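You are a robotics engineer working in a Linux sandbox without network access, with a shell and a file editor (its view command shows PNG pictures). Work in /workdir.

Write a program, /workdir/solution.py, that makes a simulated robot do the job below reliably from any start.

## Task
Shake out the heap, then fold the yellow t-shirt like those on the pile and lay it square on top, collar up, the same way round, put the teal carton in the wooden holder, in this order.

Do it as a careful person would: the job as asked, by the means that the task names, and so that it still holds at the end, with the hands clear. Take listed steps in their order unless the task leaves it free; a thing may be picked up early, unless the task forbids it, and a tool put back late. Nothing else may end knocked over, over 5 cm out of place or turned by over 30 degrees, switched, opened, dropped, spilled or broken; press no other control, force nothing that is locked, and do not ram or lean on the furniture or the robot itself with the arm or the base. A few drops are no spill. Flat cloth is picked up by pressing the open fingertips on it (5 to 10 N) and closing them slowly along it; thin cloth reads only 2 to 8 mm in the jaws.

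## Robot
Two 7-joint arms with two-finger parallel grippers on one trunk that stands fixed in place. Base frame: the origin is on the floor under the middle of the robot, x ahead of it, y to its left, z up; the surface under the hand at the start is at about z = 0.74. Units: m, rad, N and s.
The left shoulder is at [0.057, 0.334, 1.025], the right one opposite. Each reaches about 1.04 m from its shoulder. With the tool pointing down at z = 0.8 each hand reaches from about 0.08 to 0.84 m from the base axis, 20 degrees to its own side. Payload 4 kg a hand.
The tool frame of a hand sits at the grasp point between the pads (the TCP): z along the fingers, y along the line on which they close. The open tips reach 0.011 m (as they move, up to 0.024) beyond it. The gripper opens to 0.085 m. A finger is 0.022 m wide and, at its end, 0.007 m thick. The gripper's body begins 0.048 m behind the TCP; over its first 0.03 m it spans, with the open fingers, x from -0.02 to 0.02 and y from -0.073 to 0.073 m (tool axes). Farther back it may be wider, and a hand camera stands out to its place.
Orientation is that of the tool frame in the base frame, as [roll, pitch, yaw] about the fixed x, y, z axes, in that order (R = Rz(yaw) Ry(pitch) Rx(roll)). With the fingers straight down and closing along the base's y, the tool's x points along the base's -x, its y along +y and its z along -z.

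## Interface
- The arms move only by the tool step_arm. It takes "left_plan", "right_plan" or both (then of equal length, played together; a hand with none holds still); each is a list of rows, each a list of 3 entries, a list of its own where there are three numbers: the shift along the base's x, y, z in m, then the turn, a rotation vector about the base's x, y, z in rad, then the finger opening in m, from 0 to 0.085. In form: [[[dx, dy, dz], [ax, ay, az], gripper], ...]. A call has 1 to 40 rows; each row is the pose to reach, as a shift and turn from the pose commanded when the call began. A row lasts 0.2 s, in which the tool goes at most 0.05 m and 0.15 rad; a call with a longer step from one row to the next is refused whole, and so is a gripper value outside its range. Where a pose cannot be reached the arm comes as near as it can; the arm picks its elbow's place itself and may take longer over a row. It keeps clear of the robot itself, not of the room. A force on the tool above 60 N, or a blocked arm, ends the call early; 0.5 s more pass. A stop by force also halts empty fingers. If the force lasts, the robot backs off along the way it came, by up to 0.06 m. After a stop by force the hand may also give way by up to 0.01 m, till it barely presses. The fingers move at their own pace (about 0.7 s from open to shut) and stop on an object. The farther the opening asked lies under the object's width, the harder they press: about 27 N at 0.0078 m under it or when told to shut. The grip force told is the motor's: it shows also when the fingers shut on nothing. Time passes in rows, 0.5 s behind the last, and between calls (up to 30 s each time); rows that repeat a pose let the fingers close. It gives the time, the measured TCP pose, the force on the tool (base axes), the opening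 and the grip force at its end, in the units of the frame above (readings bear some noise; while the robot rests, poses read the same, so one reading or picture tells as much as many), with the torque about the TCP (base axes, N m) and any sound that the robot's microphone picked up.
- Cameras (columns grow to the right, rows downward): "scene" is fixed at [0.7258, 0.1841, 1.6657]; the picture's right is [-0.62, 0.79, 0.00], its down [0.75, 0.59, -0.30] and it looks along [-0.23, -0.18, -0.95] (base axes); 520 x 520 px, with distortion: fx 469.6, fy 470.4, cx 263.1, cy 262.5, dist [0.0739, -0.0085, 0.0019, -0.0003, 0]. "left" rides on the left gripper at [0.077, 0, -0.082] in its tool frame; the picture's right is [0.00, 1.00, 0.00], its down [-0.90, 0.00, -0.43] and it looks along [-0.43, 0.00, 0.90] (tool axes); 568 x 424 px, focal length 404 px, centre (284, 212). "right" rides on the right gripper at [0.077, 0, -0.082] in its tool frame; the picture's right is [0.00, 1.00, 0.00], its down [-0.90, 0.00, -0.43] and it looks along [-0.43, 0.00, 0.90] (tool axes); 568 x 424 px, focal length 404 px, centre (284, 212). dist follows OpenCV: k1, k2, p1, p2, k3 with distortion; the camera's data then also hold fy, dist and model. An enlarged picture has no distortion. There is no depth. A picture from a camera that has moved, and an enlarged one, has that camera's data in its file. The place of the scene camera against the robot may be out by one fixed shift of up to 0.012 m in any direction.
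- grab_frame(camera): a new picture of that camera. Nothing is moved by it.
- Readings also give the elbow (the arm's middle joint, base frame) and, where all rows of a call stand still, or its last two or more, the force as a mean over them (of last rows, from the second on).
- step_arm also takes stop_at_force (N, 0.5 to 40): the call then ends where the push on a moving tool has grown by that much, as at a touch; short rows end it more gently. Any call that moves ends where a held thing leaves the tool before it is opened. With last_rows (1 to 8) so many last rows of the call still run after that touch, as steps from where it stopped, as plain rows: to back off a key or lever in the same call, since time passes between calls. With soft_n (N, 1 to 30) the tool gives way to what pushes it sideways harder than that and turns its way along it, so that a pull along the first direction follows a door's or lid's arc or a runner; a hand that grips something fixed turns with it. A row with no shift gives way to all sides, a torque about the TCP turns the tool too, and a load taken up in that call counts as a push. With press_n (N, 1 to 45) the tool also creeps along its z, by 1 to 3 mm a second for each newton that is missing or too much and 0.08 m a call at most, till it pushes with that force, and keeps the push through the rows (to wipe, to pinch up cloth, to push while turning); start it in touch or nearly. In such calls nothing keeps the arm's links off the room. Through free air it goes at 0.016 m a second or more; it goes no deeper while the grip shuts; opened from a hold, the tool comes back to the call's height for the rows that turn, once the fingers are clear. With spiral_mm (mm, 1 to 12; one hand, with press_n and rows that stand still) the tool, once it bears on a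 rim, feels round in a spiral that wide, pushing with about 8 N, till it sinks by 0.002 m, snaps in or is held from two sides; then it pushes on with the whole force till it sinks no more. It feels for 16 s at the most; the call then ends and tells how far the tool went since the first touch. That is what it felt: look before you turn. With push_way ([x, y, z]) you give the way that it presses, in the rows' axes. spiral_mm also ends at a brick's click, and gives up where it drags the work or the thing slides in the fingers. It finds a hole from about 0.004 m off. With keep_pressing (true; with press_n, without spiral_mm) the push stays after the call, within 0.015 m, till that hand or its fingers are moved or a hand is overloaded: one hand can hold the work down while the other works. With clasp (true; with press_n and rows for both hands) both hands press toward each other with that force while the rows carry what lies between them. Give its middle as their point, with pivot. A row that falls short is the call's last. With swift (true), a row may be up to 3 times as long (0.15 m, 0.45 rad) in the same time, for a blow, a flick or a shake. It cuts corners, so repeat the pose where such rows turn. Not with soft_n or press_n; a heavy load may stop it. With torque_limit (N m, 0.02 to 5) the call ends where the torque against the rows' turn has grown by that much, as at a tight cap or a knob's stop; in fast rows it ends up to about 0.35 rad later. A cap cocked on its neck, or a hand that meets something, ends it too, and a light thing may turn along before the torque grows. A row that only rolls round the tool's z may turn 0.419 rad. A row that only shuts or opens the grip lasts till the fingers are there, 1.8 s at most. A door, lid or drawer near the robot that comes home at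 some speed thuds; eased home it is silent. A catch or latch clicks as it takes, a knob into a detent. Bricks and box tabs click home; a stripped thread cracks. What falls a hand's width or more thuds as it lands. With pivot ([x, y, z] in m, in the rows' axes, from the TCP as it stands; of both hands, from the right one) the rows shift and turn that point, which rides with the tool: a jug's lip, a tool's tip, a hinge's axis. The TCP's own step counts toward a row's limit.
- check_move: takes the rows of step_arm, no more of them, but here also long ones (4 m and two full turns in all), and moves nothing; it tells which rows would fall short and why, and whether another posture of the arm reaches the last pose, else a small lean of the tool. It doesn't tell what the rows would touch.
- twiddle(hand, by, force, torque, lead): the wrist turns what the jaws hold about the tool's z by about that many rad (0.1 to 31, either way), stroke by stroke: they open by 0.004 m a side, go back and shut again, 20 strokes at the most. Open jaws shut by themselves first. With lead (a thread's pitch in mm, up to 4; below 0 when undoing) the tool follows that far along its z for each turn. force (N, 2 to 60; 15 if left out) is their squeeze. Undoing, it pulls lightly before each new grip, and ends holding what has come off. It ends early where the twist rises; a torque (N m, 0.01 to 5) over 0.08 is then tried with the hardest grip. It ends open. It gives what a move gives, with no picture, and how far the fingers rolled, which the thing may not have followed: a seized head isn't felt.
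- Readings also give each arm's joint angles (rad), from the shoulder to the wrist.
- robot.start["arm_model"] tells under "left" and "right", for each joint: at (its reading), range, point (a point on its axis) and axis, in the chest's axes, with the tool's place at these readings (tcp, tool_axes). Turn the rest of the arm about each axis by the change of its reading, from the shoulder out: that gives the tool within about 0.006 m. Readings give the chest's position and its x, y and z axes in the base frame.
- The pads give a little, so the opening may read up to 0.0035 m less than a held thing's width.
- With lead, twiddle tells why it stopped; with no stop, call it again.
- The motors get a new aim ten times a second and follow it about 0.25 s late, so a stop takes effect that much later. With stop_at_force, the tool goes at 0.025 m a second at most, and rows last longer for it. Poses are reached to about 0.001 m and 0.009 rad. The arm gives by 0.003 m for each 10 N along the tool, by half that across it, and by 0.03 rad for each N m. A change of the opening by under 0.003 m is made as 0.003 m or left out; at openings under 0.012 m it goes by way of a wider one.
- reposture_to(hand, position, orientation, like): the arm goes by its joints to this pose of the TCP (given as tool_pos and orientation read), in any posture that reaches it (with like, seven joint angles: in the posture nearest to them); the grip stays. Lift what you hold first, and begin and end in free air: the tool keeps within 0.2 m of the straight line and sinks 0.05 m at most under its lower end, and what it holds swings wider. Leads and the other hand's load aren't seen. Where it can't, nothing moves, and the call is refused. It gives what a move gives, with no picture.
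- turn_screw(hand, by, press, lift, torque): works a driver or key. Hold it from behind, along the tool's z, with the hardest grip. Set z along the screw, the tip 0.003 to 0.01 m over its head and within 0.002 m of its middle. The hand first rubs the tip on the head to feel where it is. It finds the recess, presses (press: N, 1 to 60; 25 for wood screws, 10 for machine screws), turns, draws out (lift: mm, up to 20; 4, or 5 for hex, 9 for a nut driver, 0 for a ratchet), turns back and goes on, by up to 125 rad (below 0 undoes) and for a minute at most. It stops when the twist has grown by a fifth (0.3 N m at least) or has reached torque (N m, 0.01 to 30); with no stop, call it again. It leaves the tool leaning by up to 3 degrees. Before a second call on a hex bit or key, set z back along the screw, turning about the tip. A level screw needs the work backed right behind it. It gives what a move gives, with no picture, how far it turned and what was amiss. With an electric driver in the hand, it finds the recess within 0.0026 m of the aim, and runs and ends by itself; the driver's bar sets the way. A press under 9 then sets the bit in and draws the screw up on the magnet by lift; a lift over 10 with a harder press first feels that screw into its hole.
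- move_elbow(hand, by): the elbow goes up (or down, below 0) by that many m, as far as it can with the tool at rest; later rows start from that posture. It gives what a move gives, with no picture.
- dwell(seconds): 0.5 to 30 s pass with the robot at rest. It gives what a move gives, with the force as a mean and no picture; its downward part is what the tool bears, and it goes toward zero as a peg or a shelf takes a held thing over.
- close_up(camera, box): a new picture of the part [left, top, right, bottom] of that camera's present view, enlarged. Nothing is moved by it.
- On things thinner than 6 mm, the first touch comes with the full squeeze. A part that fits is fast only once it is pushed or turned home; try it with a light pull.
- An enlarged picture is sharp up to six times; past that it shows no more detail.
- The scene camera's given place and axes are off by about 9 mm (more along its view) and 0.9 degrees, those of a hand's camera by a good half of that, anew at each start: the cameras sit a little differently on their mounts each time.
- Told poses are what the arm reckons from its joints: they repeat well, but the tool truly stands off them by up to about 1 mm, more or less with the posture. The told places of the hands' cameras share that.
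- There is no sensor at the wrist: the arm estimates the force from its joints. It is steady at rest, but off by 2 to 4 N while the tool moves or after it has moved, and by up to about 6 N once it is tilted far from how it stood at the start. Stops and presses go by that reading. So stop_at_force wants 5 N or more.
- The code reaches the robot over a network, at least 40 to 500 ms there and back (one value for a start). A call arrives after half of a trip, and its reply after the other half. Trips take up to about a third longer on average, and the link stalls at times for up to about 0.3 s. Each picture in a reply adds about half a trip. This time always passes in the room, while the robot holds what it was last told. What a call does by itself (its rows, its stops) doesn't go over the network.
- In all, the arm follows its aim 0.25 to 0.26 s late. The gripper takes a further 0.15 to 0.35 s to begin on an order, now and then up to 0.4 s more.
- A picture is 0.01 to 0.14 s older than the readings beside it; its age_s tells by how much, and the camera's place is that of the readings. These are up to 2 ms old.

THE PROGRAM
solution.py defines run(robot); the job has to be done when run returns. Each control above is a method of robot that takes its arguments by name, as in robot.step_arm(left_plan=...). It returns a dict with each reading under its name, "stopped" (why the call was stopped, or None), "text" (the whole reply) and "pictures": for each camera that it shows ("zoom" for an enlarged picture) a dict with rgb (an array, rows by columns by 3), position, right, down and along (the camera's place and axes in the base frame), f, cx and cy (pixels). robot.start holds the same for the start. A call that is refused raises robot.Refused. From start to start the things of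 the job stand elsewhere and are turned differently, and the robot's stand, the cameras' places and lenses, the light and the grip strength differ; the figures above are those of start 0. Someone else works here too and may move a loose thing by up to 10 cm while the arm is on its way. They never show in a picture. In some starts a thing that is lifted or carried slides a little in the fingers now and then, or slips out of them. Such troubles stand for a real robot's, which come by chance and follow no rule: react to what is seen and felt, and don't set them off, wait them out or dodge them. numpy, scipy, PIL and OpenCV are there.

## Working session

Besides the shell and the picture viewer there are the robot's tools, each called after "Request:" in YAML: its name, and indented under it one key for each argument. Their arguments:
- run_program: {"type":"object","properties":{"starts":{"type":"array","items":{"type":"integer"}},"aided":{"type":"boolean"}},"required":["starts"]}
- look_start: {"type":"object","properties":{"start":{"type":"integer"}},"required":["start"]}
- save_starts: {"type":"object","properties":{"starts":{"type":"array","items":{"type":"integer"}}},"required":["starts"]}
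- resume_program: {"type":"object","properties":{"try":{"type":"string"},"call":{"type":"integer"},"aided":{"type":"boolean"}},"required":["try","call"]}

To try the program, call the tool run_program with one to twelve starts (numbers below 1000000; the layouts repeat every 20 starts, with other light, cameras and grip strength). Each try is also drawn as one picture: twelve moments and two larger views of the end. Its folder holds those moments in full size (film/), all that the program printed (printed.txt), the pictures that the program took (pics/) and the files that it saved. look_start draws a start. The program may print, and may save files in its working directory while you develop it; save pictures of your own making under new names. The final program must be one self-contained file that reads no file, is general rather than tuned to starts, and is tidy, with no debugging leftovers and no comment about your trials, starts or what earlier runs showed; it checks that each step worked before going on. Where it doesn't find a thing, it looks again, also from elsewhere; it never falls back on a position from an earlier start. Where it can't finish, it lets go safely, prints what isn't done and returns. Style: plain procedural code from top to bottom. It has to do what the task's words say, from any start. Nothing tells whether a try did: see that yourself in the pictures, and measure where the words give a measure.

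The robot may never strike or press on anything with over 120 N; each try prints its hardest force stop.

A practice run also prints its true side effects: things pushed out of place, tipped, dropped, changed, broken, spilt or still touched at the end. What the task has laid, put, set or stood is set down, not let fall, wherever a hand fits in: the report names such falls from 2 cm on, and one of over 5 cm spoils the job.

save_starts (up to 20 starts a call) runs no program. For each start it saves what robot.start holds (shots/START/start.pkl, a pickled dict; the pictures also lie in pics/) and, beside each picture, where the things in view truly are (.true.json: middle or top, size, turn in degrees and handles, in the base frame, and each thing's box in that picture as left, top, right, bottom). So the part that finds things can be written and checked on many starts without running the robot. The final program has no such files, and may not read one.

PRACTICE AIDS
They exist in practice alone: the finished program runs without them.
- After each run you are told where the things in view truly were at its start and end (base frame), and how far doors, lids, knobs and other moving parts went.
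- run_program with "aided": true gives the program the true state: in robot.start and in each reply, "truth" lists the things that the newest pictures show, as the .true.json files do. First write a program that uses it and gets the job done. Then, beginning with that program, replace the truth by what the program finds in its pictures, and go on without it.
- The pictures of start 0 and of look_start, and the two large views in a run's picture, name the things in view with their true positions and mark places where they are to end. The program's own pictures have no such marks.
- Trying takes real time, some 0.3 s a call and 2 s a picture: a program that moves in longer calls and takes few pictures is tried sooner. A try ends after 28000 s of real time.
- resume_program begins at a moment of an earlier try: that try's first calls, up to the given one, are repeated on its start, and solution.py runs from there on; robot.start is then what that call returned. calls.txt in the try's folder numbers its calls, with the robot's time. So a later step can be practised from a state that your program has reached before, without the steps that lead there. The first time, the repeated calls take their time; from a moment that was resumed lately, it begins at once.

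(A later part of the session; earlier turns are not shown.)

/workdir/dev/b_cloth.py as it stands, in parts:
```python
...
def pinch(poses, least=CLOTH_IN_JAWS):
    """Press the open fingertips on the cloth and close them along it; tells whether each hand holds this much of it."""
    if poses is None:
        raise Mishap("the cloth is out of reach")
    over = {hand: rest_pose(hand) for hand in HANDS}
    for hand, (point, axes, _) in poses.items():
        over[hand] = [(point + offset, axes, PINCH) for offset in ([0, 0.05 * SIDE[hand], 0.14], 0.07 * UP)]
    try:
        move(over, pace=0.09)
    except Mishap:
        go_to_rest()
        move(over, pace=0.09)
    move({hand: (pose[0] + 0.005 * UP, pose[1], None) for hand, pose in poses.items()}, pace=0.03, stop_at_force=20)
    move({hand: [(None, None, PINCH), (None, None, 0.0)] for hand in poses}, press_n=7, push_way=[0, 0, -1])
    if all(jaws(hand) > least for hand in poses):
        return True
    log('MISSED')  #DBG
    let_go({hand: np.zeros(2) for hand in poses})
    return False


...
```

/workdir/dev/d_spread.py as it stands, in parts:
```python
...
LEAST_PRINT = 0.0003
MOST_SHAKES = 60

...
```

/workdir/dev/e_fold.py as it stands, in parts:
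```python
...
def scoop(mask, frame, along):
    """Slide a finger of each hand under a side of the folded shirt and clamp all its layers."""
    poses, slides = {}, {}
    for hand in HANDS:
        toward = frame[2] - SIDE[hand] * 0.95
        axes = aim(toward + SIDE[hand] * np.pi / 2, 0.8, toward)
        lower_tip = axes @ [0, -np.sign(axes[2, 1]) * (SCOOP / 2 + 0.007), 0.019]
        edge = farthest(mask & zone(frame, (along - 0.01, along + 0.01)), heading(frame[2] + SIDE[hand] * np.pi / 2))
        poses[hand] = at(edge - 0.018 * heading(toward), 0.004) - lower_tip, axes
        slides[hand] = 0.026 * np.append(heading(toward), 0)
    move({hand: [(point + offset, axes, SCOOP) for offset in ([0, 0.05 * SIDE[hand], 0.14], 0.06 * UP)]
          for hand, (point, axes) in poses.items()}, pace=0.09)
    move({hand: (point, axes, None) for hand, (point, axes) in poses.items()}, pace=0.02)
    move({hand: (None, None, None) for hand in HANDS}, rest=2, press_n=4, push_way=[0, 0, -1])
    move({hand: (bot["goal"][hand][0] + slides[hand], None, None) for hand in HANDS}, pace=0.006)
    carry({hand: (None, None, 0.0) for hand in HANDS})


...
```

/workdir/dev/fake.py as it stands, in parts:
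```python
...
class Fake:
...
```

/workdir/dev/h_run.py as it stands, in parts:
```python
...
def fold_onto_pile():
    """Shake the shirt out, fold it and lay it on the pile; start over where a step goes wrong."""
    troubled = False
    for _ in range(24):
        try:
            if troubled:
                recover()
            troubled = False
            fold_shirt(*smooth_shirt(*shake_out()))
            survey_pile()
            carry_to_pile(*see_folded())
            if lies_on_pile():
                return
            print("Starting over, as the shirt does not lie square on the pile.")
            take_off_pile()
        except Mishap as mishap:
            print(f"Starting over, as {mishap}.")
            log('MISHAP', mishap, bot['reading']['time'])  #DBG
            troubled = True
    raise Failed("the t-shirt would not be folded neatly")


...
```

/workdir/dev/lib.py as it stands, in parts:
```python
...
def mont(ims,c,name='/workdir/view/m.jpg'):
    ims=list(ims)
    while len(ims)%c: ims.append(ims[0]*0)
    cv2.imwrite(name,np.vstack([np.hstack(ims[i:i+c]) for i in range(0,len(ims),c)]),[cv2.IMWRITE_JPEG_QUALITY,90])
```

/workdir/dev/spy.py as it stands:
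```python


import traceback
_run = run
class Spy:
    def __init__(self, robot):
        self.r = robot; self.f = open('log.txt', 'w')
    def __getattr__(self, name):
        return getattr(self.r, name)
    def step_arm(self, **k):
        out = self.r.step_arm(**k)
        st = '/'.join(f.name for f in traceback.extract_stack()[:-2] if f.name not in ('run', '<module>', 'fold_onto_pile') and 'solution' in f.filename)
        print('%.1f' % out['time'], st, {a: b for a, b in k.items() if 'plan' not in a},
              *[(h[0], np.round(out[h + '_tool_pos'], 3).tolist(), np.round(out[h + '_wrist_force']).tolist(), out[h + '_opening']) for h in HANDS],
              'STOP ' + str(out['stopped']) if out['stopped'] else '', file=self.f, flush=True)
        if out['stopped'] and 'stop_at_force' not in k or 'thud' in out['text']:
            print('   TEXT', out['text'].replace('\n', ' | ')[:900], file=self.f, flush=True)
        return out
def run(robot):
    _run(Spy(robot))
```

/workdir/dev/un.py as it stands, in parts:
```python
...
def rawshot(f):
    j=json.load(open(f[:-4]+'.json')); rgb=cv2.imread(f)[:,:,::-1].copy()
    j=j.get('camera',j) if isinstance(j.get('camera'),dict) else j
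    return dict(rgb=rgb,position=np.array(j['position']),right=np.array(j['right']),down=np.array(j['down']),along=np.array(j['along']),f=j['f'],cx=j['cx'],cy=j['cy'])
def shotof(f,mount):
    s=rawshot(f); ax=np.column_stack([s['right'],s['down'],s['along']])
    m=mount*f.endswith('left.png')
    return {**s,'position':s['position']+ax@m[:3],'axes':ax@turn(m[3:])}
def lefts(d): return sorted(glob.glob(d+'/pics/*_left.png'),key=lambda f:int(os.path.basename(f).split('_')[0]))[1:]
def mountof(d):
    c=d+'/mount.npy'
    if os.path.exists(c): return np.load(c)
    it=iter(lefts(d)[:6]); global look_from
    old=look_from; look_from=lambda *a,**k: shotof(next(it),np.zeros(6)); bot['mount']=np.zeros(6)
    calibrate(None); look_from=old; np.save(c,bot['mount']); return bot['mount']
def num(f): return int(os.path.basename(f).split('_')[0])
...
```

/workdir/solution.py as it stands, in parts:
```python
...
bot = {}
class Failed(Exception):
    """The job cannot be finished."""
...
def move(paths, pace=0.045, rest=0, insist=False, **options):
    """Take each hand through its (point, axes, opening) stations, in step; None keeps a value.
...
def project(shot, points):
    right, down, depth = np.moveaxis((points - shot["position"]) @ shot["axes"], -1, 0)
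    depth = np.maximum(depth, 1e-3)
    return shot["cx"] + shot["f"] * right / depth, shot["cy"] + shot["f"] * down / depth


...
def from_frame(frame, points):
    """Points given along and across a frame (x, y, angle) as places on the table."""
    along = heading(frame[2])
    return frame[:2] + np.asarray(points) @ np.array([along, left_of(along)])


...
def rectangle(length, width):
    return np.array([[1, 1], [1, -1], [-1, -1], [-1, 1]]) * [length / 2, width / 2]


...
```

```bash
cd /workdir && cat dev/judge.py && ls runs | tail -13 && tail -5 solution.py && cmp <(head -1311 solution.py) dev/old/sol_cand.py && echo head-same
```

```text
exec(open('/workdir/dev/un.py').read())
# true-scale views of the finished piles; argv: run, then start:x,y,yaw of the true top shirt
ims=[]
for arg in sys.argv[2:]:
    st,pose=arg.split(':'); x,y,yaw=map(float,pose.split(',')); fr=np.array([x,y,np.radians(yaw+90)])
    d=dirs(sys.argv[1],[st])[0]; m=mountof(d); best=None
    for f in lefts(d)[::-1]:
        s=shotof(f,m); hit=s['position'][:2]+s['axes'][:2,2]*(0.74-s['position'][2])/s['axes'][2,2]
        if np.linalg.norm(hit-(fr[:2]-[0.03,0]))<0.045 and abs(s['position'][2]-1.235)<0.0175: best=s; break
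    if best is None: print(st,'no view'); continue
    a,b=np.mgrid[0.16:-0.16:-0.0008,0.16:-0.16:-0.0008]
    P=from_frame(fr,np.dstack([a,b])); u,v=project(best,np.dstack([P,np.full(a.shape,0.805)]))
    im=cv2.remap(best['rgb'],u.astype(np.float32),v.astype(np.float32),cv2.INTER_CUBIC)[:,:,::-1].copy()
    px=lambda q:tuple(np.round((0.16-np.array(q)[::-1])/0.0008).astype(int).tolist())
    for g,c in ((0,(255,0,0)),(0.015,(0,0,255)),(-0.025,(0,160,0))):
        cv2.rectangle(im,px([0.1145+g,0.0945+g]),px([-0.1145-g,-0.0945-g]),c,1)
    cv2.putText(im,f'{st} #{num(f)}/{num(lefts(d)[-1])}',(3,15),0,0.55,(0,0,255),2); ims.append(im)
mont(ims,min(3 if len(ims) in(5,6,9) else 4,len(ims)))
052_start219
053_start302
053_start303
053_start305
053_start306
053_start309
053_start310
053_start311
053_start312
053_start313
053_start314
053_start315
053_start317
        if out['stopped'] and 'stop_at_force' not in k or 'thud' in out['text']:
            print('   TEXT', out['text'].replace('\n', ' | ')[:900], file=self.f, flush=True)
        return out
def run(robot):
    _run(Spy(robot))
head-same
```

```bash
cd /workdir && for d in runs/053_start*; do echo "== $d"; grep -E "STOP" $d/log.txt | grep -v "stop_at_force" | sed -E "s/\('l'.*STOP/STOP/" | cut -c1-200; grep -c thud $d/log.txt; done
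```

```text
== runs/053_start302
0
== runs/053_start303
309.3 fold_shirt/fold_collar_over/follow/carry {} STOP stopped in row 4 (left hand): the held thing left the tool; the commanded pose is now the measured one
593.4 shake_out/pinch {'swift': True} STOP stopped in row 9 (left hand): the arm was blocked; the commanded pose is now the measured one
0
== runs/053_start305
0
== runs/053_start306
515.7 fold_shirt/fold_collar_over/follow/carry {} STOP stopped in row 4 (left hand): the held thing left the tool; the commanded pose is now the measured one
1038.9 fold_shirt/fold_side/take/pinch {'swift': True} STOP stopped in row 9 (left hand): the arm was blocked; the commanded pose is now the measured one
1111.5 fold_shirt/fold_collar_over/follow/carry {} STOP stopped in row 5 (left hand): the held thing left the tool; the commanded pose is now the measured one
1952.2 fold_shirt/fold_collar_over/follow/carry {} STOP stopped in row 4 (left hand): the held thing left the tool; the commanded pose is now the measured one
2428.2 fold_shirt/fold_collar_over/follow/carry {} STOP stopped in row 5 (left hand): the held thing left the tool; the commanded pose is now the measured one
3124.6 fold_shirt/fold_collar_over/follow/carry {} STOP stopped in row 5 (left hand): the held thing left the tool; the commanded pose is now the measured one
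3630.8 fold_shirt/fold_collar_over/follow/carry {} STOP stopped in row 4 (left hand): the held thing left the tool; the commanded pose is now the measured one
0
== runs/053_start309
601.0 smooth_shirt/pull_hem/take/pinch {'swift': True} STOP stopped in row 8 (left hand): the arm was blocked; the commanded pose is now the measured one
0
== runs/053_start310
0
== runs/053_start311
415.3 fold_shirt/fold_collar_over/follow/carry {} STOP stopped in row 4 (right hand): the held thing left the tool; the commanded pose is now the measured one
0
== runs/053_start312
0
== runs/053_start313
0
== runs/053_start314
0
== runs/053_start315
0
== runs/053_start317
0
```

```bash
cd /workdir && cp dev/old/sol_cand.py solution.py && python3 dev/judge.py 053 303:0.677,0.454,-105 305:0.667,0.445,-96 306:0.631,0.445,-95 309:0.618,0.447,-88 310:0.625,0.437,-93 312:0.625,0.418,-93 313:0.653,0.446,-99 317:0.593,0.421,-90 302:0.624,0.421,-94 314:0.675,0.424,-101 311:0.619,0.424,-92 315:0.63,0.429,-84; ls -l --time-style=full-iso runs/053_start*/log.txt runs/053_start*/calls.txt | cut -c30-; nproc
```

```text
74 1970-01-01 00:00:00.000000000 +0000 runs/053_start302/calls.txt
49 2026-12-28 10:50:27.020195227 +0000 runs/053_start302/log.txt
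02 1970-01-01 00:00:00.000000000 +0000 runs/053_start303/calls.txt
76 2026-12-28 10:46:59.512187643 +0000 runs/053_start303/log.txt
82 1970-01-01 00:00:00.000000000 +0000 runs/053_start305/calls.txt
17 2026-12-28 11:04:14.018259393 +0000 runs/053_start305/log.txt
67 1970-01-01 00:00:00.000000000 +0000 runs/053_start306/calls.txt
93 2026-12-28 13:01:25.156482436 +0000 runs/053_start306/log.txt
69 1970-01-01 00:00:00.000000000 +0000 runs/053_start309/calls.txt
86 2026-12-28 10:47:59.988189854 +0000 runs/053_start309/log.txt
00 1970-01-01 00:00:00.000000000 +0000 runs/053_start310/calls.txt
98 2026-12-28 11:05:50.968228997 +0000 runs/053_start310/log.txt
58 1970-01-01 00:00:00.000000000 +0000 runs/053_start311/calls.txt
53 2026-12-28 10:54:49.424382316 +0000 runs/053_start311/log.txt
52 1970-01-01 00:00:00.000000000 +0000 runs/053_start312/calls.txt
40 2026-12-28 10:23:30.416411833 +0000 runs/053_start312/log.txt
27 1970-01-01 00:00:00.000000000 +0000 runs/053_start313/calls.txt
03 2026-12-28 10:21:46.916132359 +0000 runs/053_start313/log.txt
54 1970-01-01 00:00:00.000000000 +0000 runs/053_start314/calls.txt
14 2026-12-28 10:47:42.769323406 +0000 runs/053_start314/log.txt
40 1970-01-01 00:00:00.000000000 +0000 runs/053_start315/calls.txt
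66 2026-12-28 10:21:39.448132086 +0000 runs/053_start315/log.txt
05 1970-01-01 00:00:00.000000000 +0000 runs/053_start317/calls.txt
38 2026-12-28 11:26:10.884273584 +0000 runs/053_start317/log.txt
2
```

View /workdir/view/m.jpg

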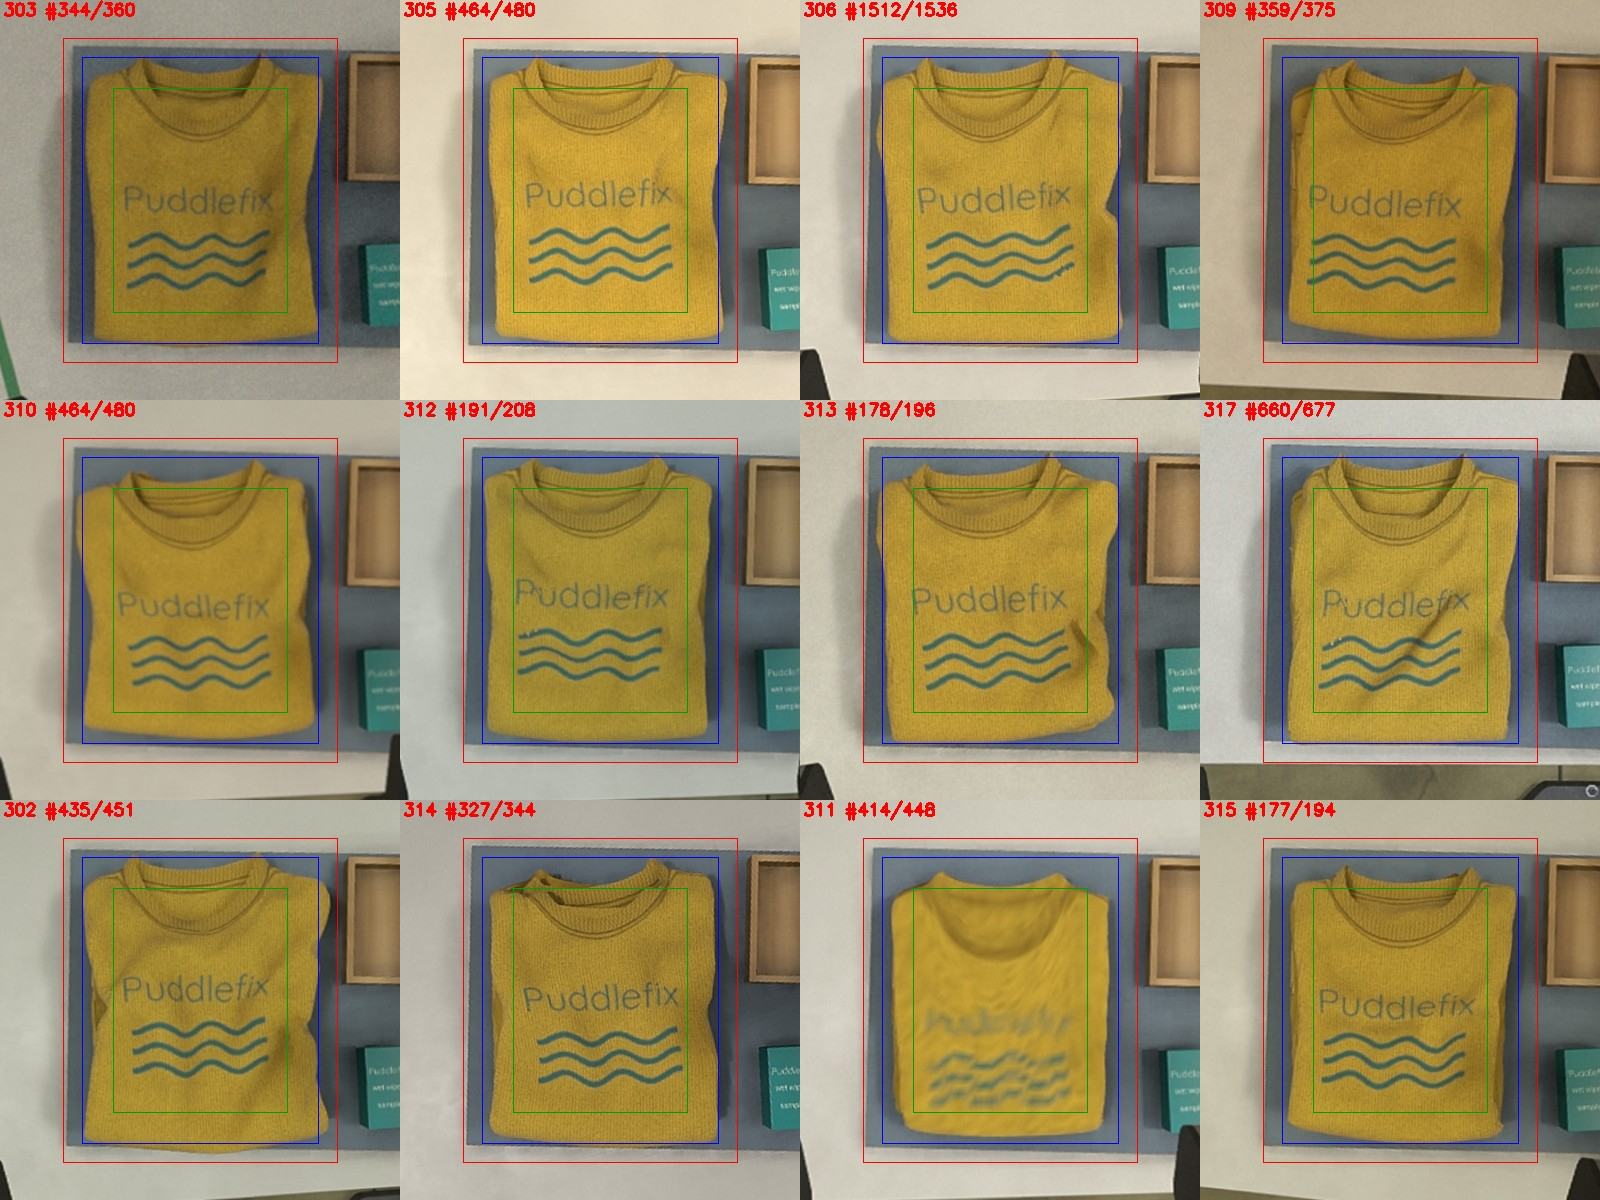

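```bash
cd /workdir && for s in 303 306 309; do echo "== $s"; grep -B2 -A4 "arm was blocked; the commanded pose is now the measured one$" runs/053_start$s/log.txt | cut -c1-1000; done; echo; grep -h -B3 -A1 "held up\|fell short" runs/053_start310/log.txt | cut -c1-300
```

```text
== 303
586.7 recover/go_to_rest {} ('l', [0.519, 0.351, 1.025], [-1.0, 0.0, 0.0], 0.0851) ('r', [0.519, -0.352, 1.025], [2.0, -1.0, -2.0], 0.0848) 
589.8 shake_out/look_at_table/look_from {'swift': True} ('l', [0.556, -0.038, 1.244], [-2.0, 0.0, -1.0], 0.0851) ('r', [0.519, -0.352, 1.025], [1.0, -0.0, -1.0], 0.0848) 
593.4 shake_out/pinch {'swift': True} ('l', [0.956, 0.056, 0.764], [-3.0, 0.0, -2.0], 0.0347) ('r', [0.928, -0.22, 0.853], [2.0, -1.0, 2.0], 0.0356) STOP stopped in row 9 (left hand): the arm was blocked; the commanded pose is now the measured one
   TEXT time: 593.4 | left_tool_pos: [0.9561, 0.0564, 0.7643] | left_orientation: [3.103, -0.946, -0.419] | left_wrist_force: [-2.8, 0.2, -2.4] | left_wrist_torque: [-0.17, -0.63, -0.16] | left_opening: 0.0347 | left_gripper_force: 0.0 | left_joint angles: [0.133, 1.431, -0.375, 0.658, 0.031, 0.168, 0.401] | left_elbow: [0.473, 0.2811, 1.086] | right_tool_pos: [0.9276, -0.2203, 0.8534] | right_orientation: [3.124, -0.73, 0.601] | right_wrist_force: [2.5, -0.7, 2.4] | right_wrist_torque: [0.17, 0.26, 0.27] | right_opening: 0.0356 | right_gripper_force: 0.0 | right_joint angles: [-0.161, 1.274, -0.627, 0.637, 0.223, 0.688, 0.609] | right_elbow: [0.4551, -0.4011, 1.152] | left joints allow a turn about the tool's z of: [3.316, -4.189] | right joints allow a turn about the tool's z of: [4.014, -2.618] | chest position: [0.0001, -0.0001, 1.0246] | chest axes: [[1.0, 0.0, -0.0001], [0.0, 1.0, 0.0], [0
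597.5 shake_out/pinch {'stop_at_force': 20} ('l', [0.98, 0.056, 0.793], [-2.0, 0.0, -2.0], 0.0347) ('r', [0.921, -0.216, 0.766], [1.0, -1.0, 4.0], 0.036) 
600.1 shake_out/pinch {'press_n': 7, 'push_way': [0, 0, -1]} ('l', [0.979, 0.056, 0.787], [-4.0, -0.0, -0.0], 0.0) ('r', [0.921, -0.214, 0.767], [2.0, 1.0, 8.0], 0.0023) 
601.8 shake_out/pinch/let_go {} ('l', [0.98, 0.056, 0.788], [-4.0, -1.0, 0.0], 0.0301) ('r', [0.921, -0.215, 0.767], [0.0, -0.0, 1.0], 0.0304) 
== 306
1031.9 smooth_shirt/pull_hem/draw/let_go {} ('l', [0.949, 0.089, 0.84], [-2.0, 0.0, -2.0], 0.0299) ('r', [0.944, -0.246, 0.847], [0.0, -1.0, 0.0], 0.0297) 
1034.9 smooth_shirt/see_shirt/look_at_table/look_from {'swift': True} ('l', [0.555, -0.036, 1.242], [-1.0, 0.0, 0.0], 0.0847) ('r', [0.519, -0.352, 1.027], [0.0, -0.0, -0.0], 0.0851) 
1038.9 fold_shirt/fold_side/take/pinch {'swift': True} ('l', [0.929, 0.07, 0.766], [1.0, -1.0, 0.0], 0.0352) ('r', [0.647, 0.139, 0.828], [-0.0, -1.0, 0.0], 0.0348) STOP stopped in row 9 (left hand): the arm was blocked; the commanded pose is now the measured one
   TEXT time: 1038.9 | left_tool_pos: [0.9287, 0.0702, 0.7661] | left_orientation: [3.114, -0.735, -0.426] | left_wrist_force: [1.0, -1.2, 0.5] | left_wrist_torque: [0.04, 0.0, 0.2] | left_opening: 0.0352 | left_gripper_force: 1.1 | left_joint angles: [0.218, 1.363, -0.077, 0.59, -0.216, 0.483, 0.386] | left_elbow: [0.463, 0.246, 1.1122] | right_tool_pos: [0.6468, 0.1392, 0.8285] | right_orientation: [3.136, -0.888, 0.073] | right_wrist_force: [-0.1, -1.2, 0.0] | right_wrist_torque: [0.03, -0.39, 0.2] | right_opening: 0.0348 | right_gripper_force: 0.0 | right_joint angles: [1.264, 1.087, 0.672, 1.398, 0.571, 0.255, -1.529] | right_elbow: [0.1789, 0.0249, 1.217] | left joints allow a turn about the tool's z of: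 [2.967, -3.316] | right joints allow a turn about the tool's z of: [2.967, -5.061] | chest position: [0.0001, 0.0002, 1.0246] | chest axes: [[1.0, 0.0, -0.0001], [0.0, 1.0, -0.0001], [0.00
1042.0 fold_shirt/fold_side/take/pinch {'stop_at_force': 20} ('l', [0.952, 0.066, 0.8], [-3.0, 0.0, -2.0], 0.0352) ('r', [0.647, 0.141, 0.768], [0.0, -2.0, -0.0], 0.0348) 
1044.9 fold_shirt/fold_side/take/pinch {'press_n': 7, 'push_way': [0, 0, -1]} ('l', [0.952, 0.065, 0.794], [-2.0, 0.0, -1.0], 0.0) ('r', [0.649, 0.141, 0.767], [0.0, -3.0, 7.0], 0.0033) 
1046.8 fold_shirt/fold_side/take/pinch/let_go {} ('l', [0.952, 0.065, 0.795], [-2.0, -0.0, -0.0], 0.0299) ('r', [0.649, 0.14, 0.766], [1.0, -3.0, -0.0], 0.0299) 
== 309
595.3 smooth_shirt/pull_sleeves/draw/let_go {} ('l', [0.646, 0.201, 0.852], [1.0, -1.0, -0.0], 0.0296) ('r', [0.584, -0.304, 0.853], [-1.0, 1.0, -1.0], 0.0303) 
597.5 smooth_shirt/see_shirt/look_at_table/look_from {'swift': True} ('l', [0.555, -0.038, 1.247], [2.0, -1.0, -1.0], 0.0851) ('r', [0.519, -0.351, 1.028], [0.0, 0.0, -0.0], 0.0851) 
601.0 smooth_shirt/pull_hem/take/pinch {'swift': True} ('l', [0.908, 0.028, 0.769], [1.0, -0.0, -5.0], 0.0352) ('r', [0.899, -0.224, 0.848], [2.0, -0.0, 2.0], 0.0352) STOP stopped in row 8 (left hand): the arm was blocked; the commanded pose is now the measured one
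   TEXT time: 601.0 | left_tool_pos: [0.908, 0.028, 0.7694] | left_orientation: [3.103, -0.731, -0.619] | left_wrist_force: [1.2, -0.3, -4.9] | left_wrist_torque: [-0.32, -0.18, -0.23] | left_opening: 0.0352 | left_gripper_force: 0.0 | left_joint angles: [0.208, 1.382, -0.159, 0.541, -0.305, 0.585, 0.649] | left_elbow: [0.465, 0.2498, 1.1049] | right_tool_pos: [0.8994, -0.2244, 0.8475] | right_orientation: [3.119, -0.527, 0.583] | right_wrist_force: [1.5, -0.3, 2.2] | right_wrist_torque: [-0.16, 0.18, 0.05] | right_opening: 0.0352 | right_gripper_force: 0.0 | right_joint angles: [0.084, 1.223, 0.218, 0.518, -0.538, 0.977, 0.728] | right_elbow: [0.455, -0.303, 1.1661] | left joints allow a turn about the tool's z of: [2.618, -3.84] | right joints allow a turn about the tool's z of: [3.84, -2.443] | chest position: [0.0003, 0.0002, 1.0247] | chest axes: [[1.0, 0.0, -0.0001], [0.0, 1.0, -0.0001], [
604.6 smooth_shirt/pull_hem/take/pinch {'stop_at_force': 20} ('l', [0.933, 0.024, 0.802], [2.0, -2.0, -0.0], 0.0352) ('r', [0.895, -0.227, 0.768], [-1.0, -1.0, 5.0], 0.0352) 
607.4 smooth_shirt/pull_hem/take/pinch {'press_n': 7, 'push_way': [0, 0, -1]} ('l', [0.933, 0.024, 0.795], [2.0, -1.0, -0.0], 0.0) ('r', [0.896, -0.226, 0.769], [-2.0, 1.0, 6.0], 0.0022) 
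609.3 smooth_shirt/pull_hem/take/pinch/let_go {} ('l', [0.933, 0.024, 0.795], [2.0, -1.0, -0.0], 0.03) ('r', [0.896, -0.226, 0.769], [-1.0, -0.0, 1.0], 0.0303) 
```

```bash
cd /workdir && for d in runs/053_start*; do echo "== $d shakes $(grep -c 'shake/carry' $d/log.txt)"; grep -E "fold_collar_over/(take/pinch \{'press|follow)" $d/log.txt | sed -E "s/fold_shirt\/fold_collar_over\///; s/\{'press_n.*-1\]\}//; s/; the commanded.*//" | cut -c1-230; done
```

```text
== runs/053_start302 shakes 11
835.4 take/pinch  ('l', [0.543, 0.006, 0.767], [2.0, 1.0, 8.0], 0.0) ('r', [0.544, -0.124, 0.767], [2.0, 1.0, 6.0], 0.0026) 
852.6 take/pinch  ('l', [0.54, 0.006, 0.767], [2.0, -0.0, 7.0], 0.0023) ('r', [0.549, -0.124, 0.768], [2.0, 1.0, 6.0], 0.0073) 
854.3 follow/carry {} ('l', [0.458, 0.01, 0.858], [3.0, -3.0, -2.0], 0.0023) ('r', [0.467, -0.133, 0.859], [2.0, 2.0, -0.0], 0.004) 
858.1 follow/carry {} ('l', [0.848, -0.0, 0.791], [1.0, -4.0, -1.0], 0.002) ('r', [0.834, -0.142, 0.792], [0.0, 2.0, -0.0], 0.004) 
== runs/053_start303 shakes 12
307.9 take/pinch  ('l', [0.508, -0.009, 0.767], [1.0, 0.0, 8.0], 0.0068) ('r', [0.516, -0.142, 0.769], [2.0, -2.0, 6.0], 0.0052) 
309.3 follow/carry {} ('l', [0.472, -0.008, 0.818], [-1.0, 0.0, 1.0], 0.0) ('r', [0.48, -0.149, 0.818], [1.0, 1.0, -1.0], 0.0043) STOP stopped in row 4 (left hand): the held thing left the tool
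699.8 take/pinch  ('l', [0.5, -0.01, 0.768], [2.0, -1.0, 7.0], 0.0023) ('r', [0.508, -0.139, 0.768], [2.0, -0.0, 6.0], 0.0036) 
701.5 follow/carry {} ('l', [0.417, -0.008, 0.858], [-1.0, -3.0, -1.0], 0.0023) ('r', [0.425, -0.151, 0.857], [2.0, 3.0, -1.0], 0.0036) 
705.1 follow/carry {} ('l', [0.817, 0.004, 0.79], [-2.0, -2.0, -1.0], 0.0023) ('r', [0.818, -0.136, 0.792], [3.0, 2.0, -1.0], 0.0036) 
== runs/053_start305 shakes 14
316.2 take/pinch  ('l', [0.567, -0.056, 0.768], [2.0, 0.0, 7.0], 0.0036) ('r', [0.564, -0.185, 0.767], [-2.0, -1.0, 7.0], 0.0036) 
318.2 follow/carry {} ('l', [0.484, -0.053, 0.854], [1.0, -0.0, -2.0], 0.0036) ('r', [0.482, -0.196, 0.858], [-0.0, 1.0, -1.0], 0.0032) 
322.3 follow/carry {} ('l', [0.867, -0.04, 0.788], [0.0, -1.0, 2.0], 0.0036) ('r', [0.883, -0.183, 0.792], [-2.0, 1.0, -0.0], 0.0036) 
613.1 take/pinch  ('l', [0.54, -0.02, 0.766], [0.0, -0.0, 7.0], 0.0071) ('r', [0.552, -0.15, 0.767], [-3.0, -2.0, 7.0], 0.0041) 
615.3 follow/carry {} ('l', [0.458, -0.022, 0.857], [0.0, -0.0, -1.0], 0.002) ('r', [0.471, -0.166, 0.857], [-1.0, -1.0, -3.0], 0.0028) 
619.4 follow/carry {} ('l', [0.866, -0.015, 0.789], [1.0, -0.0, 1.0], 0.002) ('r', [0.86, -0.159, 0.79], [-2.0, -2.0, -1.0], 0.0028) 
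1012.9 take/pinch  ('l', [0.542, -0.069, 0.767], [2.0, 1.0, 7.0], 0.002) ('r', [0.552, -0.198, 0.767], [0.0, -1.0, 8.0], 0.0028) 
1028.5 take/pinch  ('l', [0.546, -0.061, 0.768], [1.0, 1.0, 7.0], 0.0028) ('r', [0.559, -0.189, 0.767], [-1.0, -1.0, 8.0], 0.0056) 
1030.5 follow/carry {} ('l', [0.463, -0.062, 0.858], [1.0, -2.0, -2.0], 0.0024) ('r', [0.477, -0.205, 0.856], [-2.0, 1.0, -3.0], 0.0043) 
1034.5 follow/carry {} ('l', [0.844, -0.038, 0.788], [1.0, -1.0, 0.0], 0.0024) ('r', [0.85, -0.182, 0.79], [-2.0, 1.0, 0.0], 0.0043) 
== runs/053_start306 shakes 63
513.8 take/pinch  ('l', [0.525, -0.036, 0.766], [-1.0, -0.0, 7.0], 0.004) ('r', [0.54, -0.164, 0.768], [1.0, 2.0, 6.0], 0.0033) 
515.7 follow/carry {} ('l', [0.472, -0.035, 0.833], [-0.0, -0.0, 0.0], 0.0) ('r', [0.487, -0.178, 0.834], [-0.0, -0.0, -1.0], 0.0029) STOP stopped in row 4 (left hand): the held thing left the tool
723.5 take/pinch  ('l', [0.552, 0.014, 0.767], [0.0, -0.0, 6.0], 0.0024) ('r', [0.539, -0.118, 0.768], [0.0, -1.0, 8.0], 0.0033) 
725.6 follow/carry {} ('l', [0.47, 0.02, 0.858], [1.0, -1.0, 0.0], 0.0024) ('r', [0.457, -0.122, 0.856], [-0.0, 0.0, 0.0], 0.0029) 
730.3 follow/carry {} ('l', [0.859, -0.016, 0.79], [-1.0, -1.0, -1.0], 0.002) ('r', [0.847, -0.158, 0.789], [1.0, 0.0, 0.0], 0.0029) 
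1109.7 take/pinch  ('l', [0.562, -0.003, 0.768], [-1.0, -1.0, 7.0], 0.0055) ('r', [0.567, -0.131, 0.768], [0.0, 1.0, 8.0], 0.004) 
1111.5 follow/carry {} ('l', [0.496, 0.001, 0.843], [0.0, -1.0, 0.0], 0.0) ('r', [0.501, -0.144, 0.842], [-0.0, 1.0, 0.0], 0.0035) STOP stopped in row 5 (left hand): the held thing left the tool
1372.7 take/pinch  ('l', [0.552, -0.05, 0.767], [-1.0, 1.0, 8.0], 0.0015) ('r', [0.571, -0.179, 0.768], [2.0, 0.0, 8.0], 0.0073) 
1392.5 take/pinch  ('l', [0.555, -0.048, 0.767], [-1.0, -1.0, 7.0], 0.0068) ('r', [0.58, -0.175, 0.769], [2.0, 0.0, 6.0], 0.0064) 
1395.0 follow/carry {} ('l', [0.474, -0.052, 0.857], [0.0, -0.0, -0.0], 0.0009) ('r', [0.5, -0.194, 0.858], [1.0, -0.0, 1.0], 0.0044) 
1568.6 take/pinch  ('l', [0.549, 0.028, 0.766], [-1.0, -0.0, 7.0], 0.002) ('r', [0.546, -0.104, 0.767], [-0.0, 0.0, 7.0], 0.0048) 
1583.1 take/pinch  ('l', [0.55, 0.031, 0.768], [-0.0, 0.0, 6.0], 0.0024) ('r', [0.553, -0.102, 0.768], [1.0, 1.0, 6.0], 0.0033) 
1585.1 follow/carry {} ('l', [0.468, 0.032, 0.859], [1.0, -2.0, 0.0], 0.0024) ('r', [0.471, -0.111, 0.858], [0.0, 3.0, 2.0], 0.0033) 
1589.0 follow/carry {} ('l', [0.824, 0.028, 0.79], [-1.0, -2.0, -1.0], 0.0024) ('r', [0.818, -0.116, 0.791], [-0.0, 2.0, -2.0], 0.0033) 
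1950.5 take/pinch  ('l', [0.499, -0.046, 0.768], [-0.0, -1.0, 7.0], 0.0064) ('r', [0.515, -0.177, 0.769], [-0.0, 2.0, 7.0], 0.0033) 
1952.2 follow/carry {} ('l', [0.451, -0.046, 0.829], [0.0, 0.0, -0.0], 0.0) ('r', [0.467, -0.188, 0.829], [-1.0, 1.0, -0.0], 0.0033) STOP stopped in row 4 (left hand): the held thing left the tool
2426.2 take/pinch  ('l', [0.552, -0.001, 0.767], [1.0, 0.0, 7.0], 0.0064) ('r', [0.55, -0.131, 0.768], [-0.0, 1.0, 7.0], 0.0029) 
2428.2 follow/carry {} ('l', [0.48, 0.0, 0.848], [-0.0, -1.0, 1.0], 0.0) ('r', [0.48, -0.143, 0.849], [0.0, 2.0, 0.0], 0.0024) STOP stopped in row 5 (left hand): the held thing left the tool
2708.1 take/pinch  ('l', [0.54, -0.047, 0.768], [0.0, -0.0, 7.0], 0.0033) ('r', [0.545, -0.178, 0.769], [-0.0, 0.0, 7.0], 0.0035) 
2710.1 follow/carry {} ('l', [0.458, -0.047, 0.858], [0.0, -2.0, 1.0], 0.0029) ('r', [0.463, -0.189, 0.858], [0.0, 4.0, 0.0], 0.0033) 
2714.1 follow/carry {} ('l', [0.861, -0.056, 0.789], [-2.0, -1.0, -1.0], 0.0024) ('r', [0.852, -0.198, 0.792], [0.0, 3.0, 1.0], 0.0033) 
3122.8 take/pinch  ('l', [0.498, -0.055, 0.767], [0.0, 0.0, 7.0], 0.0073) ('r', [0.51, -0.185, 0.768], [1.0, 2.0, 7.0], 0.0044) 
3124.6 follow/carry {} ('l', [0.433, -0.052, 0.843], [-0.0, -1.0, 1.0], 0.0) ('r', [0.443, -0.196, 0.843], [0.0, 2.0, -0.0], 0.0035) STOP stopped in row 5 (left hand): the held thing left the tool
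3629.0 take/pinch  ('l', [0.517, -0.02, 0.768], [-1.0, 1.0, 7.0], 0.0068) ('r', [0.517, -0.148, 0.769], [0.0, 2.0, 7.0], 0.0033) 
3630.8 follow/carry {} ('l', [0.469, -0.016, 0.828], [1.0, -0.0, 1.0], 0.0) ('r', [0.468, -0.158, 0.828], [0.0, 2.0, -0.0], 0.0033) STOP stopped in row 4 (left hand): the held thing left the tool
3932.6 take/pinch  ('l', [0.539, -0.028, 0.766], [-1.0, -1.0, 7.0], 0.0033) ('r', [0.551, -0.16, 0.769], [2.0, 1.0, 6.0], 0.0035) 
3934.7 follow/carry {} ('l', [0.457, -0.025, 0.858], [0.0, -2.0, -0.0], 0.002) ('r', [0.469, -0.168, 0.858], [2.0, 3.0, -0.0], 0.0035) 
3938.6 follow/carry {} ('l', [0.868, -0.027, 0.789], [-1.0, -2.0, -1.0], 0.002) ('r', [0.854, -0.17, 0.791], [0.0, 3.0, 0.0], 0.0035) 
== runs/053_start309 shakes 10
329.3 take/pinch  ('l', [0.526, -0.035, 0.768], [3.0, -2.0, 7.0], 0.0041) ('r', [0.527, -0.165, 0.768], [1.0, -0.0, 6.0], 0.0044) 
330.9 follow/carry {} ('l', [0.444, -0.039, 0.858], [2.0, -4.0, 0.0], 0.0041) ('r', [0.446, -0.183, 0.858], [-0.0, 1.0, -0.0], 0.0033) 
334.7 follow/carry {} ('l', [0.818, -0.009, 0.79], [1.0, -3.0, -1.0], 0.0041) ('r', [0.839, -0.15, 0.791], [-1.0, 0.0, -0.0], 0.003) 
700.9 take/pinch  ('l', [0.595, 0.04, 0.768], [0.0, -2.0, 8.0], 0.003) ('r', [0.579, -0.086, 0.768], [1.0, 0.0, 6.0], 0.0041) 
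702.5 follow/carry {} ('l', [0.513, 0.06, 0.856], [2.0, -4.0, -1.0], 0.003) ('r', [0.495, -0.081, 0.858], [2.0, 4.0, 1.0], 0.0037) 
706.2 follow/carry {} ('l', [0.907, -0.029, 0.789], [0.0, -3.0, 1.0], 0.003) ('r', [0.868, -0.165, 0.792], [1.0, 1.0, 0.0], 0.0037) 
== runs/053_start310 shakes 19
586.7 take/pinch  ('l', [0.501, 0.029, 0.767], [2.0, 1.0, 7.0], 0.0064) ('r', [0.492, -0.101, 0.767], [-1.0, -3.0, 6.0], 0.0064) 
590.0 follow/carry {} ('l', [0.418, 0.037, 0.856], [1.0, -2.0, -1.0], 0.0016) ('r', [0.411, -0.106, 0.858], [-2.0, -1.0, 1.0], 0.0045) 
595.3 follow/carry {} ('l', [0.814, -0.002, 0.789], [0.0, -1.0, 0.0], 0.0016) ('r', [0.799, -0.144, 0.791], [-2.0, -2.0, 2.0], 0.004) 
1147.3 take/pinch  ('l', [0.54, 0.005, 0.768], [0.0, -1.0, 6.0], 0.004) ('r', [0.545, -0.123, 0.767], [0.0, -1.0, 6.0], 0.004) 
1149.8 follow/carry {} ('l', [0.458, 0.008, 0.857], [1.0, -3.0, -2.0], 0.0029) ('r', [0.464, -0.135, 0.859], [0.0, 2.0, -1.0], 0.0035) 
1154.3 follow/carry {} ('l', [0.849, 0.024, 0.79], [0.0, -3.0, 1.0], 0.0029) ('r', [0.858, -0.118, 0.792], [-4.0, -2.0, 3.0], 0.0035) 
== runs/053_start311 shakes 15
413.8 take/pinch  ('l', [0.543, -0.002, 0.768], [2.0, 0.0, 7.0], 0.0036) ('r', [0.526, -0.13, 0.767], [3.0, 0.0, 7.0], 0.0065) 
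415.3 follow/carry {} ('l', [0.506, 0.005, 0.817], [-0.0, 1.0, 0.0], 0.0036) ('r', [0.49, -0.138, 0.82], [1.0, 1.0, 2.0], 0.0) STOP stopped in row 4 (right hand): the held thing left the tool
919.5 take/pinch  ('l', [0.542, -0.025, 0.768], [2.0, 1.0, 8.0], 0.0029) ('r', [0.545, -0.156, 0.767], [0.0, -0.0, 7.0], 0.0031) 
921.3 follow/carry {} ('l', [0.46, -0.026, 0.857], [2.0, -2.0, -1.0], 0.0029) ('r', [0.464, -0.17, 0.86], [-0.0, 1.0, 1.0], 0.0029) 
925.2 follow/carry {} ('l', [0.851, -0.006, 0.789], [1.0, -1.0, 1.0], 0.0023) ('r', [0.866, -0.148, 0.792], [0.0, 1.0, 2.0], 0.0029) 
== runs/053_start312 shakes 5
335.1 take/pinch  ('l', [0.54, -0.031, 0.768], [2.0, -1.0, 6.0], 0.0039) ('r', [0.54, -0.161, 0.768], [-0.0, 0.0, 6.0], 0.0031) 
337.0 follow/carry {} ('l', [0.456, -0.03, 0.856], [2.0, -4.0, -2.0], 0.0036) ('r', [0.457, -0.172, 0.858], [0.0, 2.0, -1.0], 0.0031) 
341.0 follow/carry {} ('l', [0.856, -0.027, 0.79], [-0.0, -2.0, 0.0], 0.0036) ('r', [0.859, -0.169, 0.79], [-1.0, 3.0, 1.0], 0.0031) 
== runs/053_start313 shakes 4
294.4 take/pinch  ('l', [0.535, -0.03, 0.766], [2.0, 1.0, 7.0], 0.0031) ('r', [0.561, -0.159, 0.768], [-0.0, -2.0, 7.0], 0.0053) 
296.4 follow/carry {} ('l', [0.452, -0.027, 0.856], [0.0, -2.0, -0.0], 0.0029) ('r', [0.477, -0.169, 0.855], [-1.0, 0.0, -2.0], 0.0043) 
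300.4 follow/carry {} ('l', [0.871, -0.019, 0.789], [0.0, -2.0, -1.0], 0.0029) ('r', [0.851, -0.162, 0.789], [-1.0, 1.0, -2.0], 0.0043) 
== runs/053_start314 shakes 9
302.5 take/pinch  ('l', [0.498, -0.043, 0.766], [2.0, 0.0, 7.0], 0.0025) ('r', [0.516, -0.173, 0.768], [-0.0, 0.0, 7.0], 0.0032) 
304.4 follow/carry {} ('l', [0.416, -0.044, 0.859], [2.0, -2.0, 0.0], 0.0025) ('r', [0.434, -0.186, 0.859], [0.0, 3.0, 2.0], 0.0032) 
309.2 follow/carry {} ('l', [0.844, -0.03, 0.791], [1.0, -0.0, -1.0], 0.0014) ('r', [0.836, -0.174, 0.792], [-1.0, 2.0, 3.0], 0.0029) 
670.9 take/pinch  ('l', [0.554, 0.036, 0.766], [1.0, -0.0, 7.0], 0.0043) ('r', [0.543, -0.093, 0.769], [1.0, 0.0, 7.0], 0.0036) 
672.9 follow/carry {} ('l', [0.473, 0.05, 0.859], [0.0, -2.0, -2.0], 0.0032) ('r', [0.458, -0.093, 0.858], [0.0, 2.0, 1.0], 0.0032) 
676.8 follow/carry {} ('l', [0.872, -0.01, 0.792], [0.0, 1.0, 0.0], 0.0029) ('r', [0.846, -0.15, 0.791], [-1.0, 2.0, 1.0], 0.0032) 
== runs/053_start315 shakes 4
287.8 take/pinch  ('l', [0.534, -0.014, 0.768], [0.0, -1.0, 7.0], 0.0053) ('r', [0.535, -0.143, 0.767], [2.0, 2.0, 7.0], 0.006) 
289.6 follow/carry {} ('l', [0.451, -0.011, 0.857], [3.0, -0.0, -1.0], 0.0041) ('r', [0.453, -0.154, 0.857], [1.0, 5.0, -2.0], 0.0053) 
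293.4 follow/carry {} ('l', [0.846, 0.002, 0.791], [0.0, -0.0, -0.0], 0.0041) ('r', [0.855, -0.138, 0.791], [-0.0, 2.0, 2.0], 0.0053) 
== runs/053_start317 shakes 29
882.6 take/pinch  ('l', [0.583, -0.001, 0.767], [-0.0, -1.0, 7.0], 0.004) ('r', [0.591, -0.128, 0.767], [-2.0, -1.0, 7.0], 0.0055) 
884.2 follow/carry {} ('l', [0.502, 0.004, 0.857], [0.0, -1.0, -1.0], 0.0015) ('r', [0.509, -0.139, 0.858], [0.0, 0.0, 1.0], 0.0048) 
888.0 follow/carry {} ('l', [0.903, -0.015, 0.788], [-2.0, -2.0, -1.0], 0.0015) ('r', [0.883, -0.16, 0.79], [0.0, 2.0, 2.0], 0.0048) 
1530.0 take/pinch  ('l', [0.532, -0.011, 0.768], [2.0, -0.0, 6.0], 0.0029) ('r', [0.546, -0.14, 0.767], [3.0, 0.0, 7.0], 0.0059) 
1531.7 follow/carry {} ('l', [0.449, -0.008, 0.856], [0.0, -3.0, -1.0], 0.0024) ('r', [0.464, -0.15, 0.858], [-0.0, 4.0, 0.0], 0.0044) 
1535.3 follow/carry {} ('l', [0.86, -0.004, 0.789], [-2.0, -4.0, -0.0], 0.0024) ('r', [0.851, -0.146, 0.791], [0.0, 2.0, 2.0], 0.0044) 
```

```bash
cd /workdir && python3 - <<'E'
def sub(p,old,new,n=1):
    s=open(p).read(); assert s.count(old)==n,(p,old,s.count(old)); open(p,'w').write(s.replace(old,new))
sub('dev/b_cloth.py','move(over, pace=0.09)','move(over)',2)
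sub('dev/e_fold.py','for hand, (point, axes) in poses.items()}, pace=0.09)','for hand, (point, axes) in poses.items()})')
sub('dev/d_spread.py','MOST_SHAKES = 60','MOST_SHAKES = 100')
sub('dev/h_run.py','for _ in range(24):','for _ in range(36):')
E
python3 dev/final.py && cp solution.py dev/old/sol_054.py && diff dev/old/sol_052.py solution.py
cat dev/spy.py >> solution.py
cat >> solution.py <<'E'


import time
_T0 = time.time()
_look = look_at_table
def look_at_table(*a):
    if time.time() - _T0 > 103 * 60 or bot['reading']['time'] > 2100:
        raise Failed('the practice time is up')
    return _look(*a)
E
cd /tmp && cat > /tmp/dry4.py <<'E'
import sys; sys.path.insert(0,'/workdir/dev'); sys.path.insert(0,'/workdir')
exec(open('/workdir/dev/un.py').read())
import fake, solution, time
F=fake.Fake([rawshot(f) for f in lefts('/workdir/runs/045_start102')]); t=time.time()
solution.MOST_SHAKES=4; solution._run(F); print('dry ok',time.time()-t)
E
timeout 100 python3 /tmp/dry4.py 2>&1 | tail -5
cd /workdir && python3 - <<'E'
exec(open('/workdir/dev/un.py').read())
d='/workdir/runs/053_start311'; m=mountof(d); fr=np.array([0.619,0.424,np.radians(-2)]); ims=[]
for f in [f for f in lefts(d) if num(f)>414][-6:-2]:
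    s=shotof(f,m); a,b=np.mgrid[0.16:-0.16:-0.0008,0.16:-0.16:-0.0008]
    P=from_frame(fr,np.dstack([a,b])); u,v=project(s,np.dstack([P,np.full(a.shape,0.805)]))
    im=cv2.remap(s['rgb'],u.astype(np.float32),v.astype(np.float32),cv2.INTER_CUBIC)[:,:,::-1].copy()
    px=lambda q:tuple(np.round((0.16-np.array(q)[::-1])/0.0008).astype(int).tolist())
    for g,c in ((0,(255,0,0)),(0.015,(0,0,255)),(-0.025,(0,160,0))):
        cv2.rectangle(im,px([0.1145+g,0.0945+g]),px([-0.1145-g,-0.0945-g]),c,1)
    cv2.putText(im,f'311 #{num(f)}',(3,15),0,0.55,(0,0,255),2); ims.append(im)
mont(ims,4)
E
```

```text
unused globals {'run'}
keys {'dice', 'mount', 'goal', 'pile', 'board', 'grips used', 'robot', 'reading'} lines 1311 long []
494c494
<         move(over, pace=0.09)
---
>         move(over)
497c497
<         move(over, pace=0.09)
---
>         move(over)
696c696
< MOST_SHAKES = 60
---
> MOST_SHAKES = 100
862,863c862,864
<     """Draw held cloth along the table toward these places and leave it there."""
<     move({hand: [holding(at(spot, 0.015), bot["goal"][hand][1]) for spot in (held(hand), target)]
---
>     """Draw held cloth along the table toward these places, but clear of the pile's board, and leave it there."""
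>     aside = [0, min(sample(edge_distance(bot["board"]), targets["left"][None])[0] - 0.055, 0)]
>     move({hand: [holding(at(spot, 0.015), bot["goal"][hand][1]) for spot in (held(hand), target + aside)]
1073c1074
<           for hand, (point, axes) in poses.items()}, pace=0.09)
---
>           for hand, (point, axes) in poses.items()})
1268c1269
<     for _ in range(24):
---
>     for _ in range(36):
Not done, as the t-shirt would not lie flat: the t-shirt is not folded on the pile; the carton is not in the holder.
dry ok 3.0304207801818848
```

View /workdir/view/m.jpg

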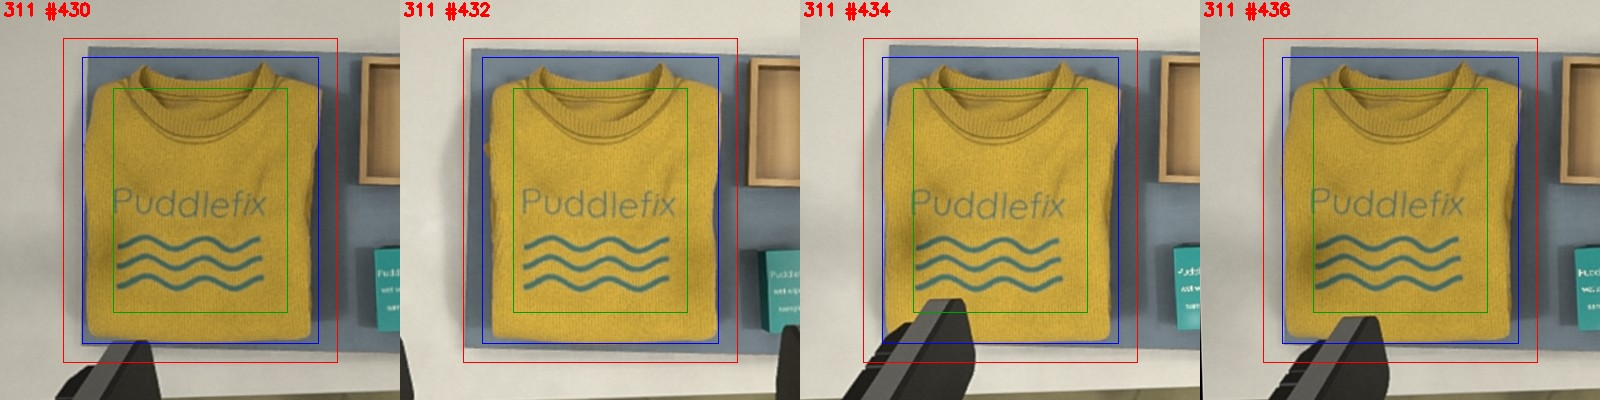

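```bash
cd /workdir && sed -i 's/> 103 \* 60 or/> 115 * 60 or/; s/\[.time.\] > 2100:/["time"] > 2350:/' solution.py && tail -8 solution.py && python3 -c "import ast;ast.parse(open('solution.py').read())"
```

```text
import time
_T0 = time.time()
_look = look_at_table
def look_at_table(*a):
    if time.time() - _T0 > 115 * 60 or bot['reading']["time"] > 2350:
        raise Failed('the practice time is up')
    return _look(*a)
```

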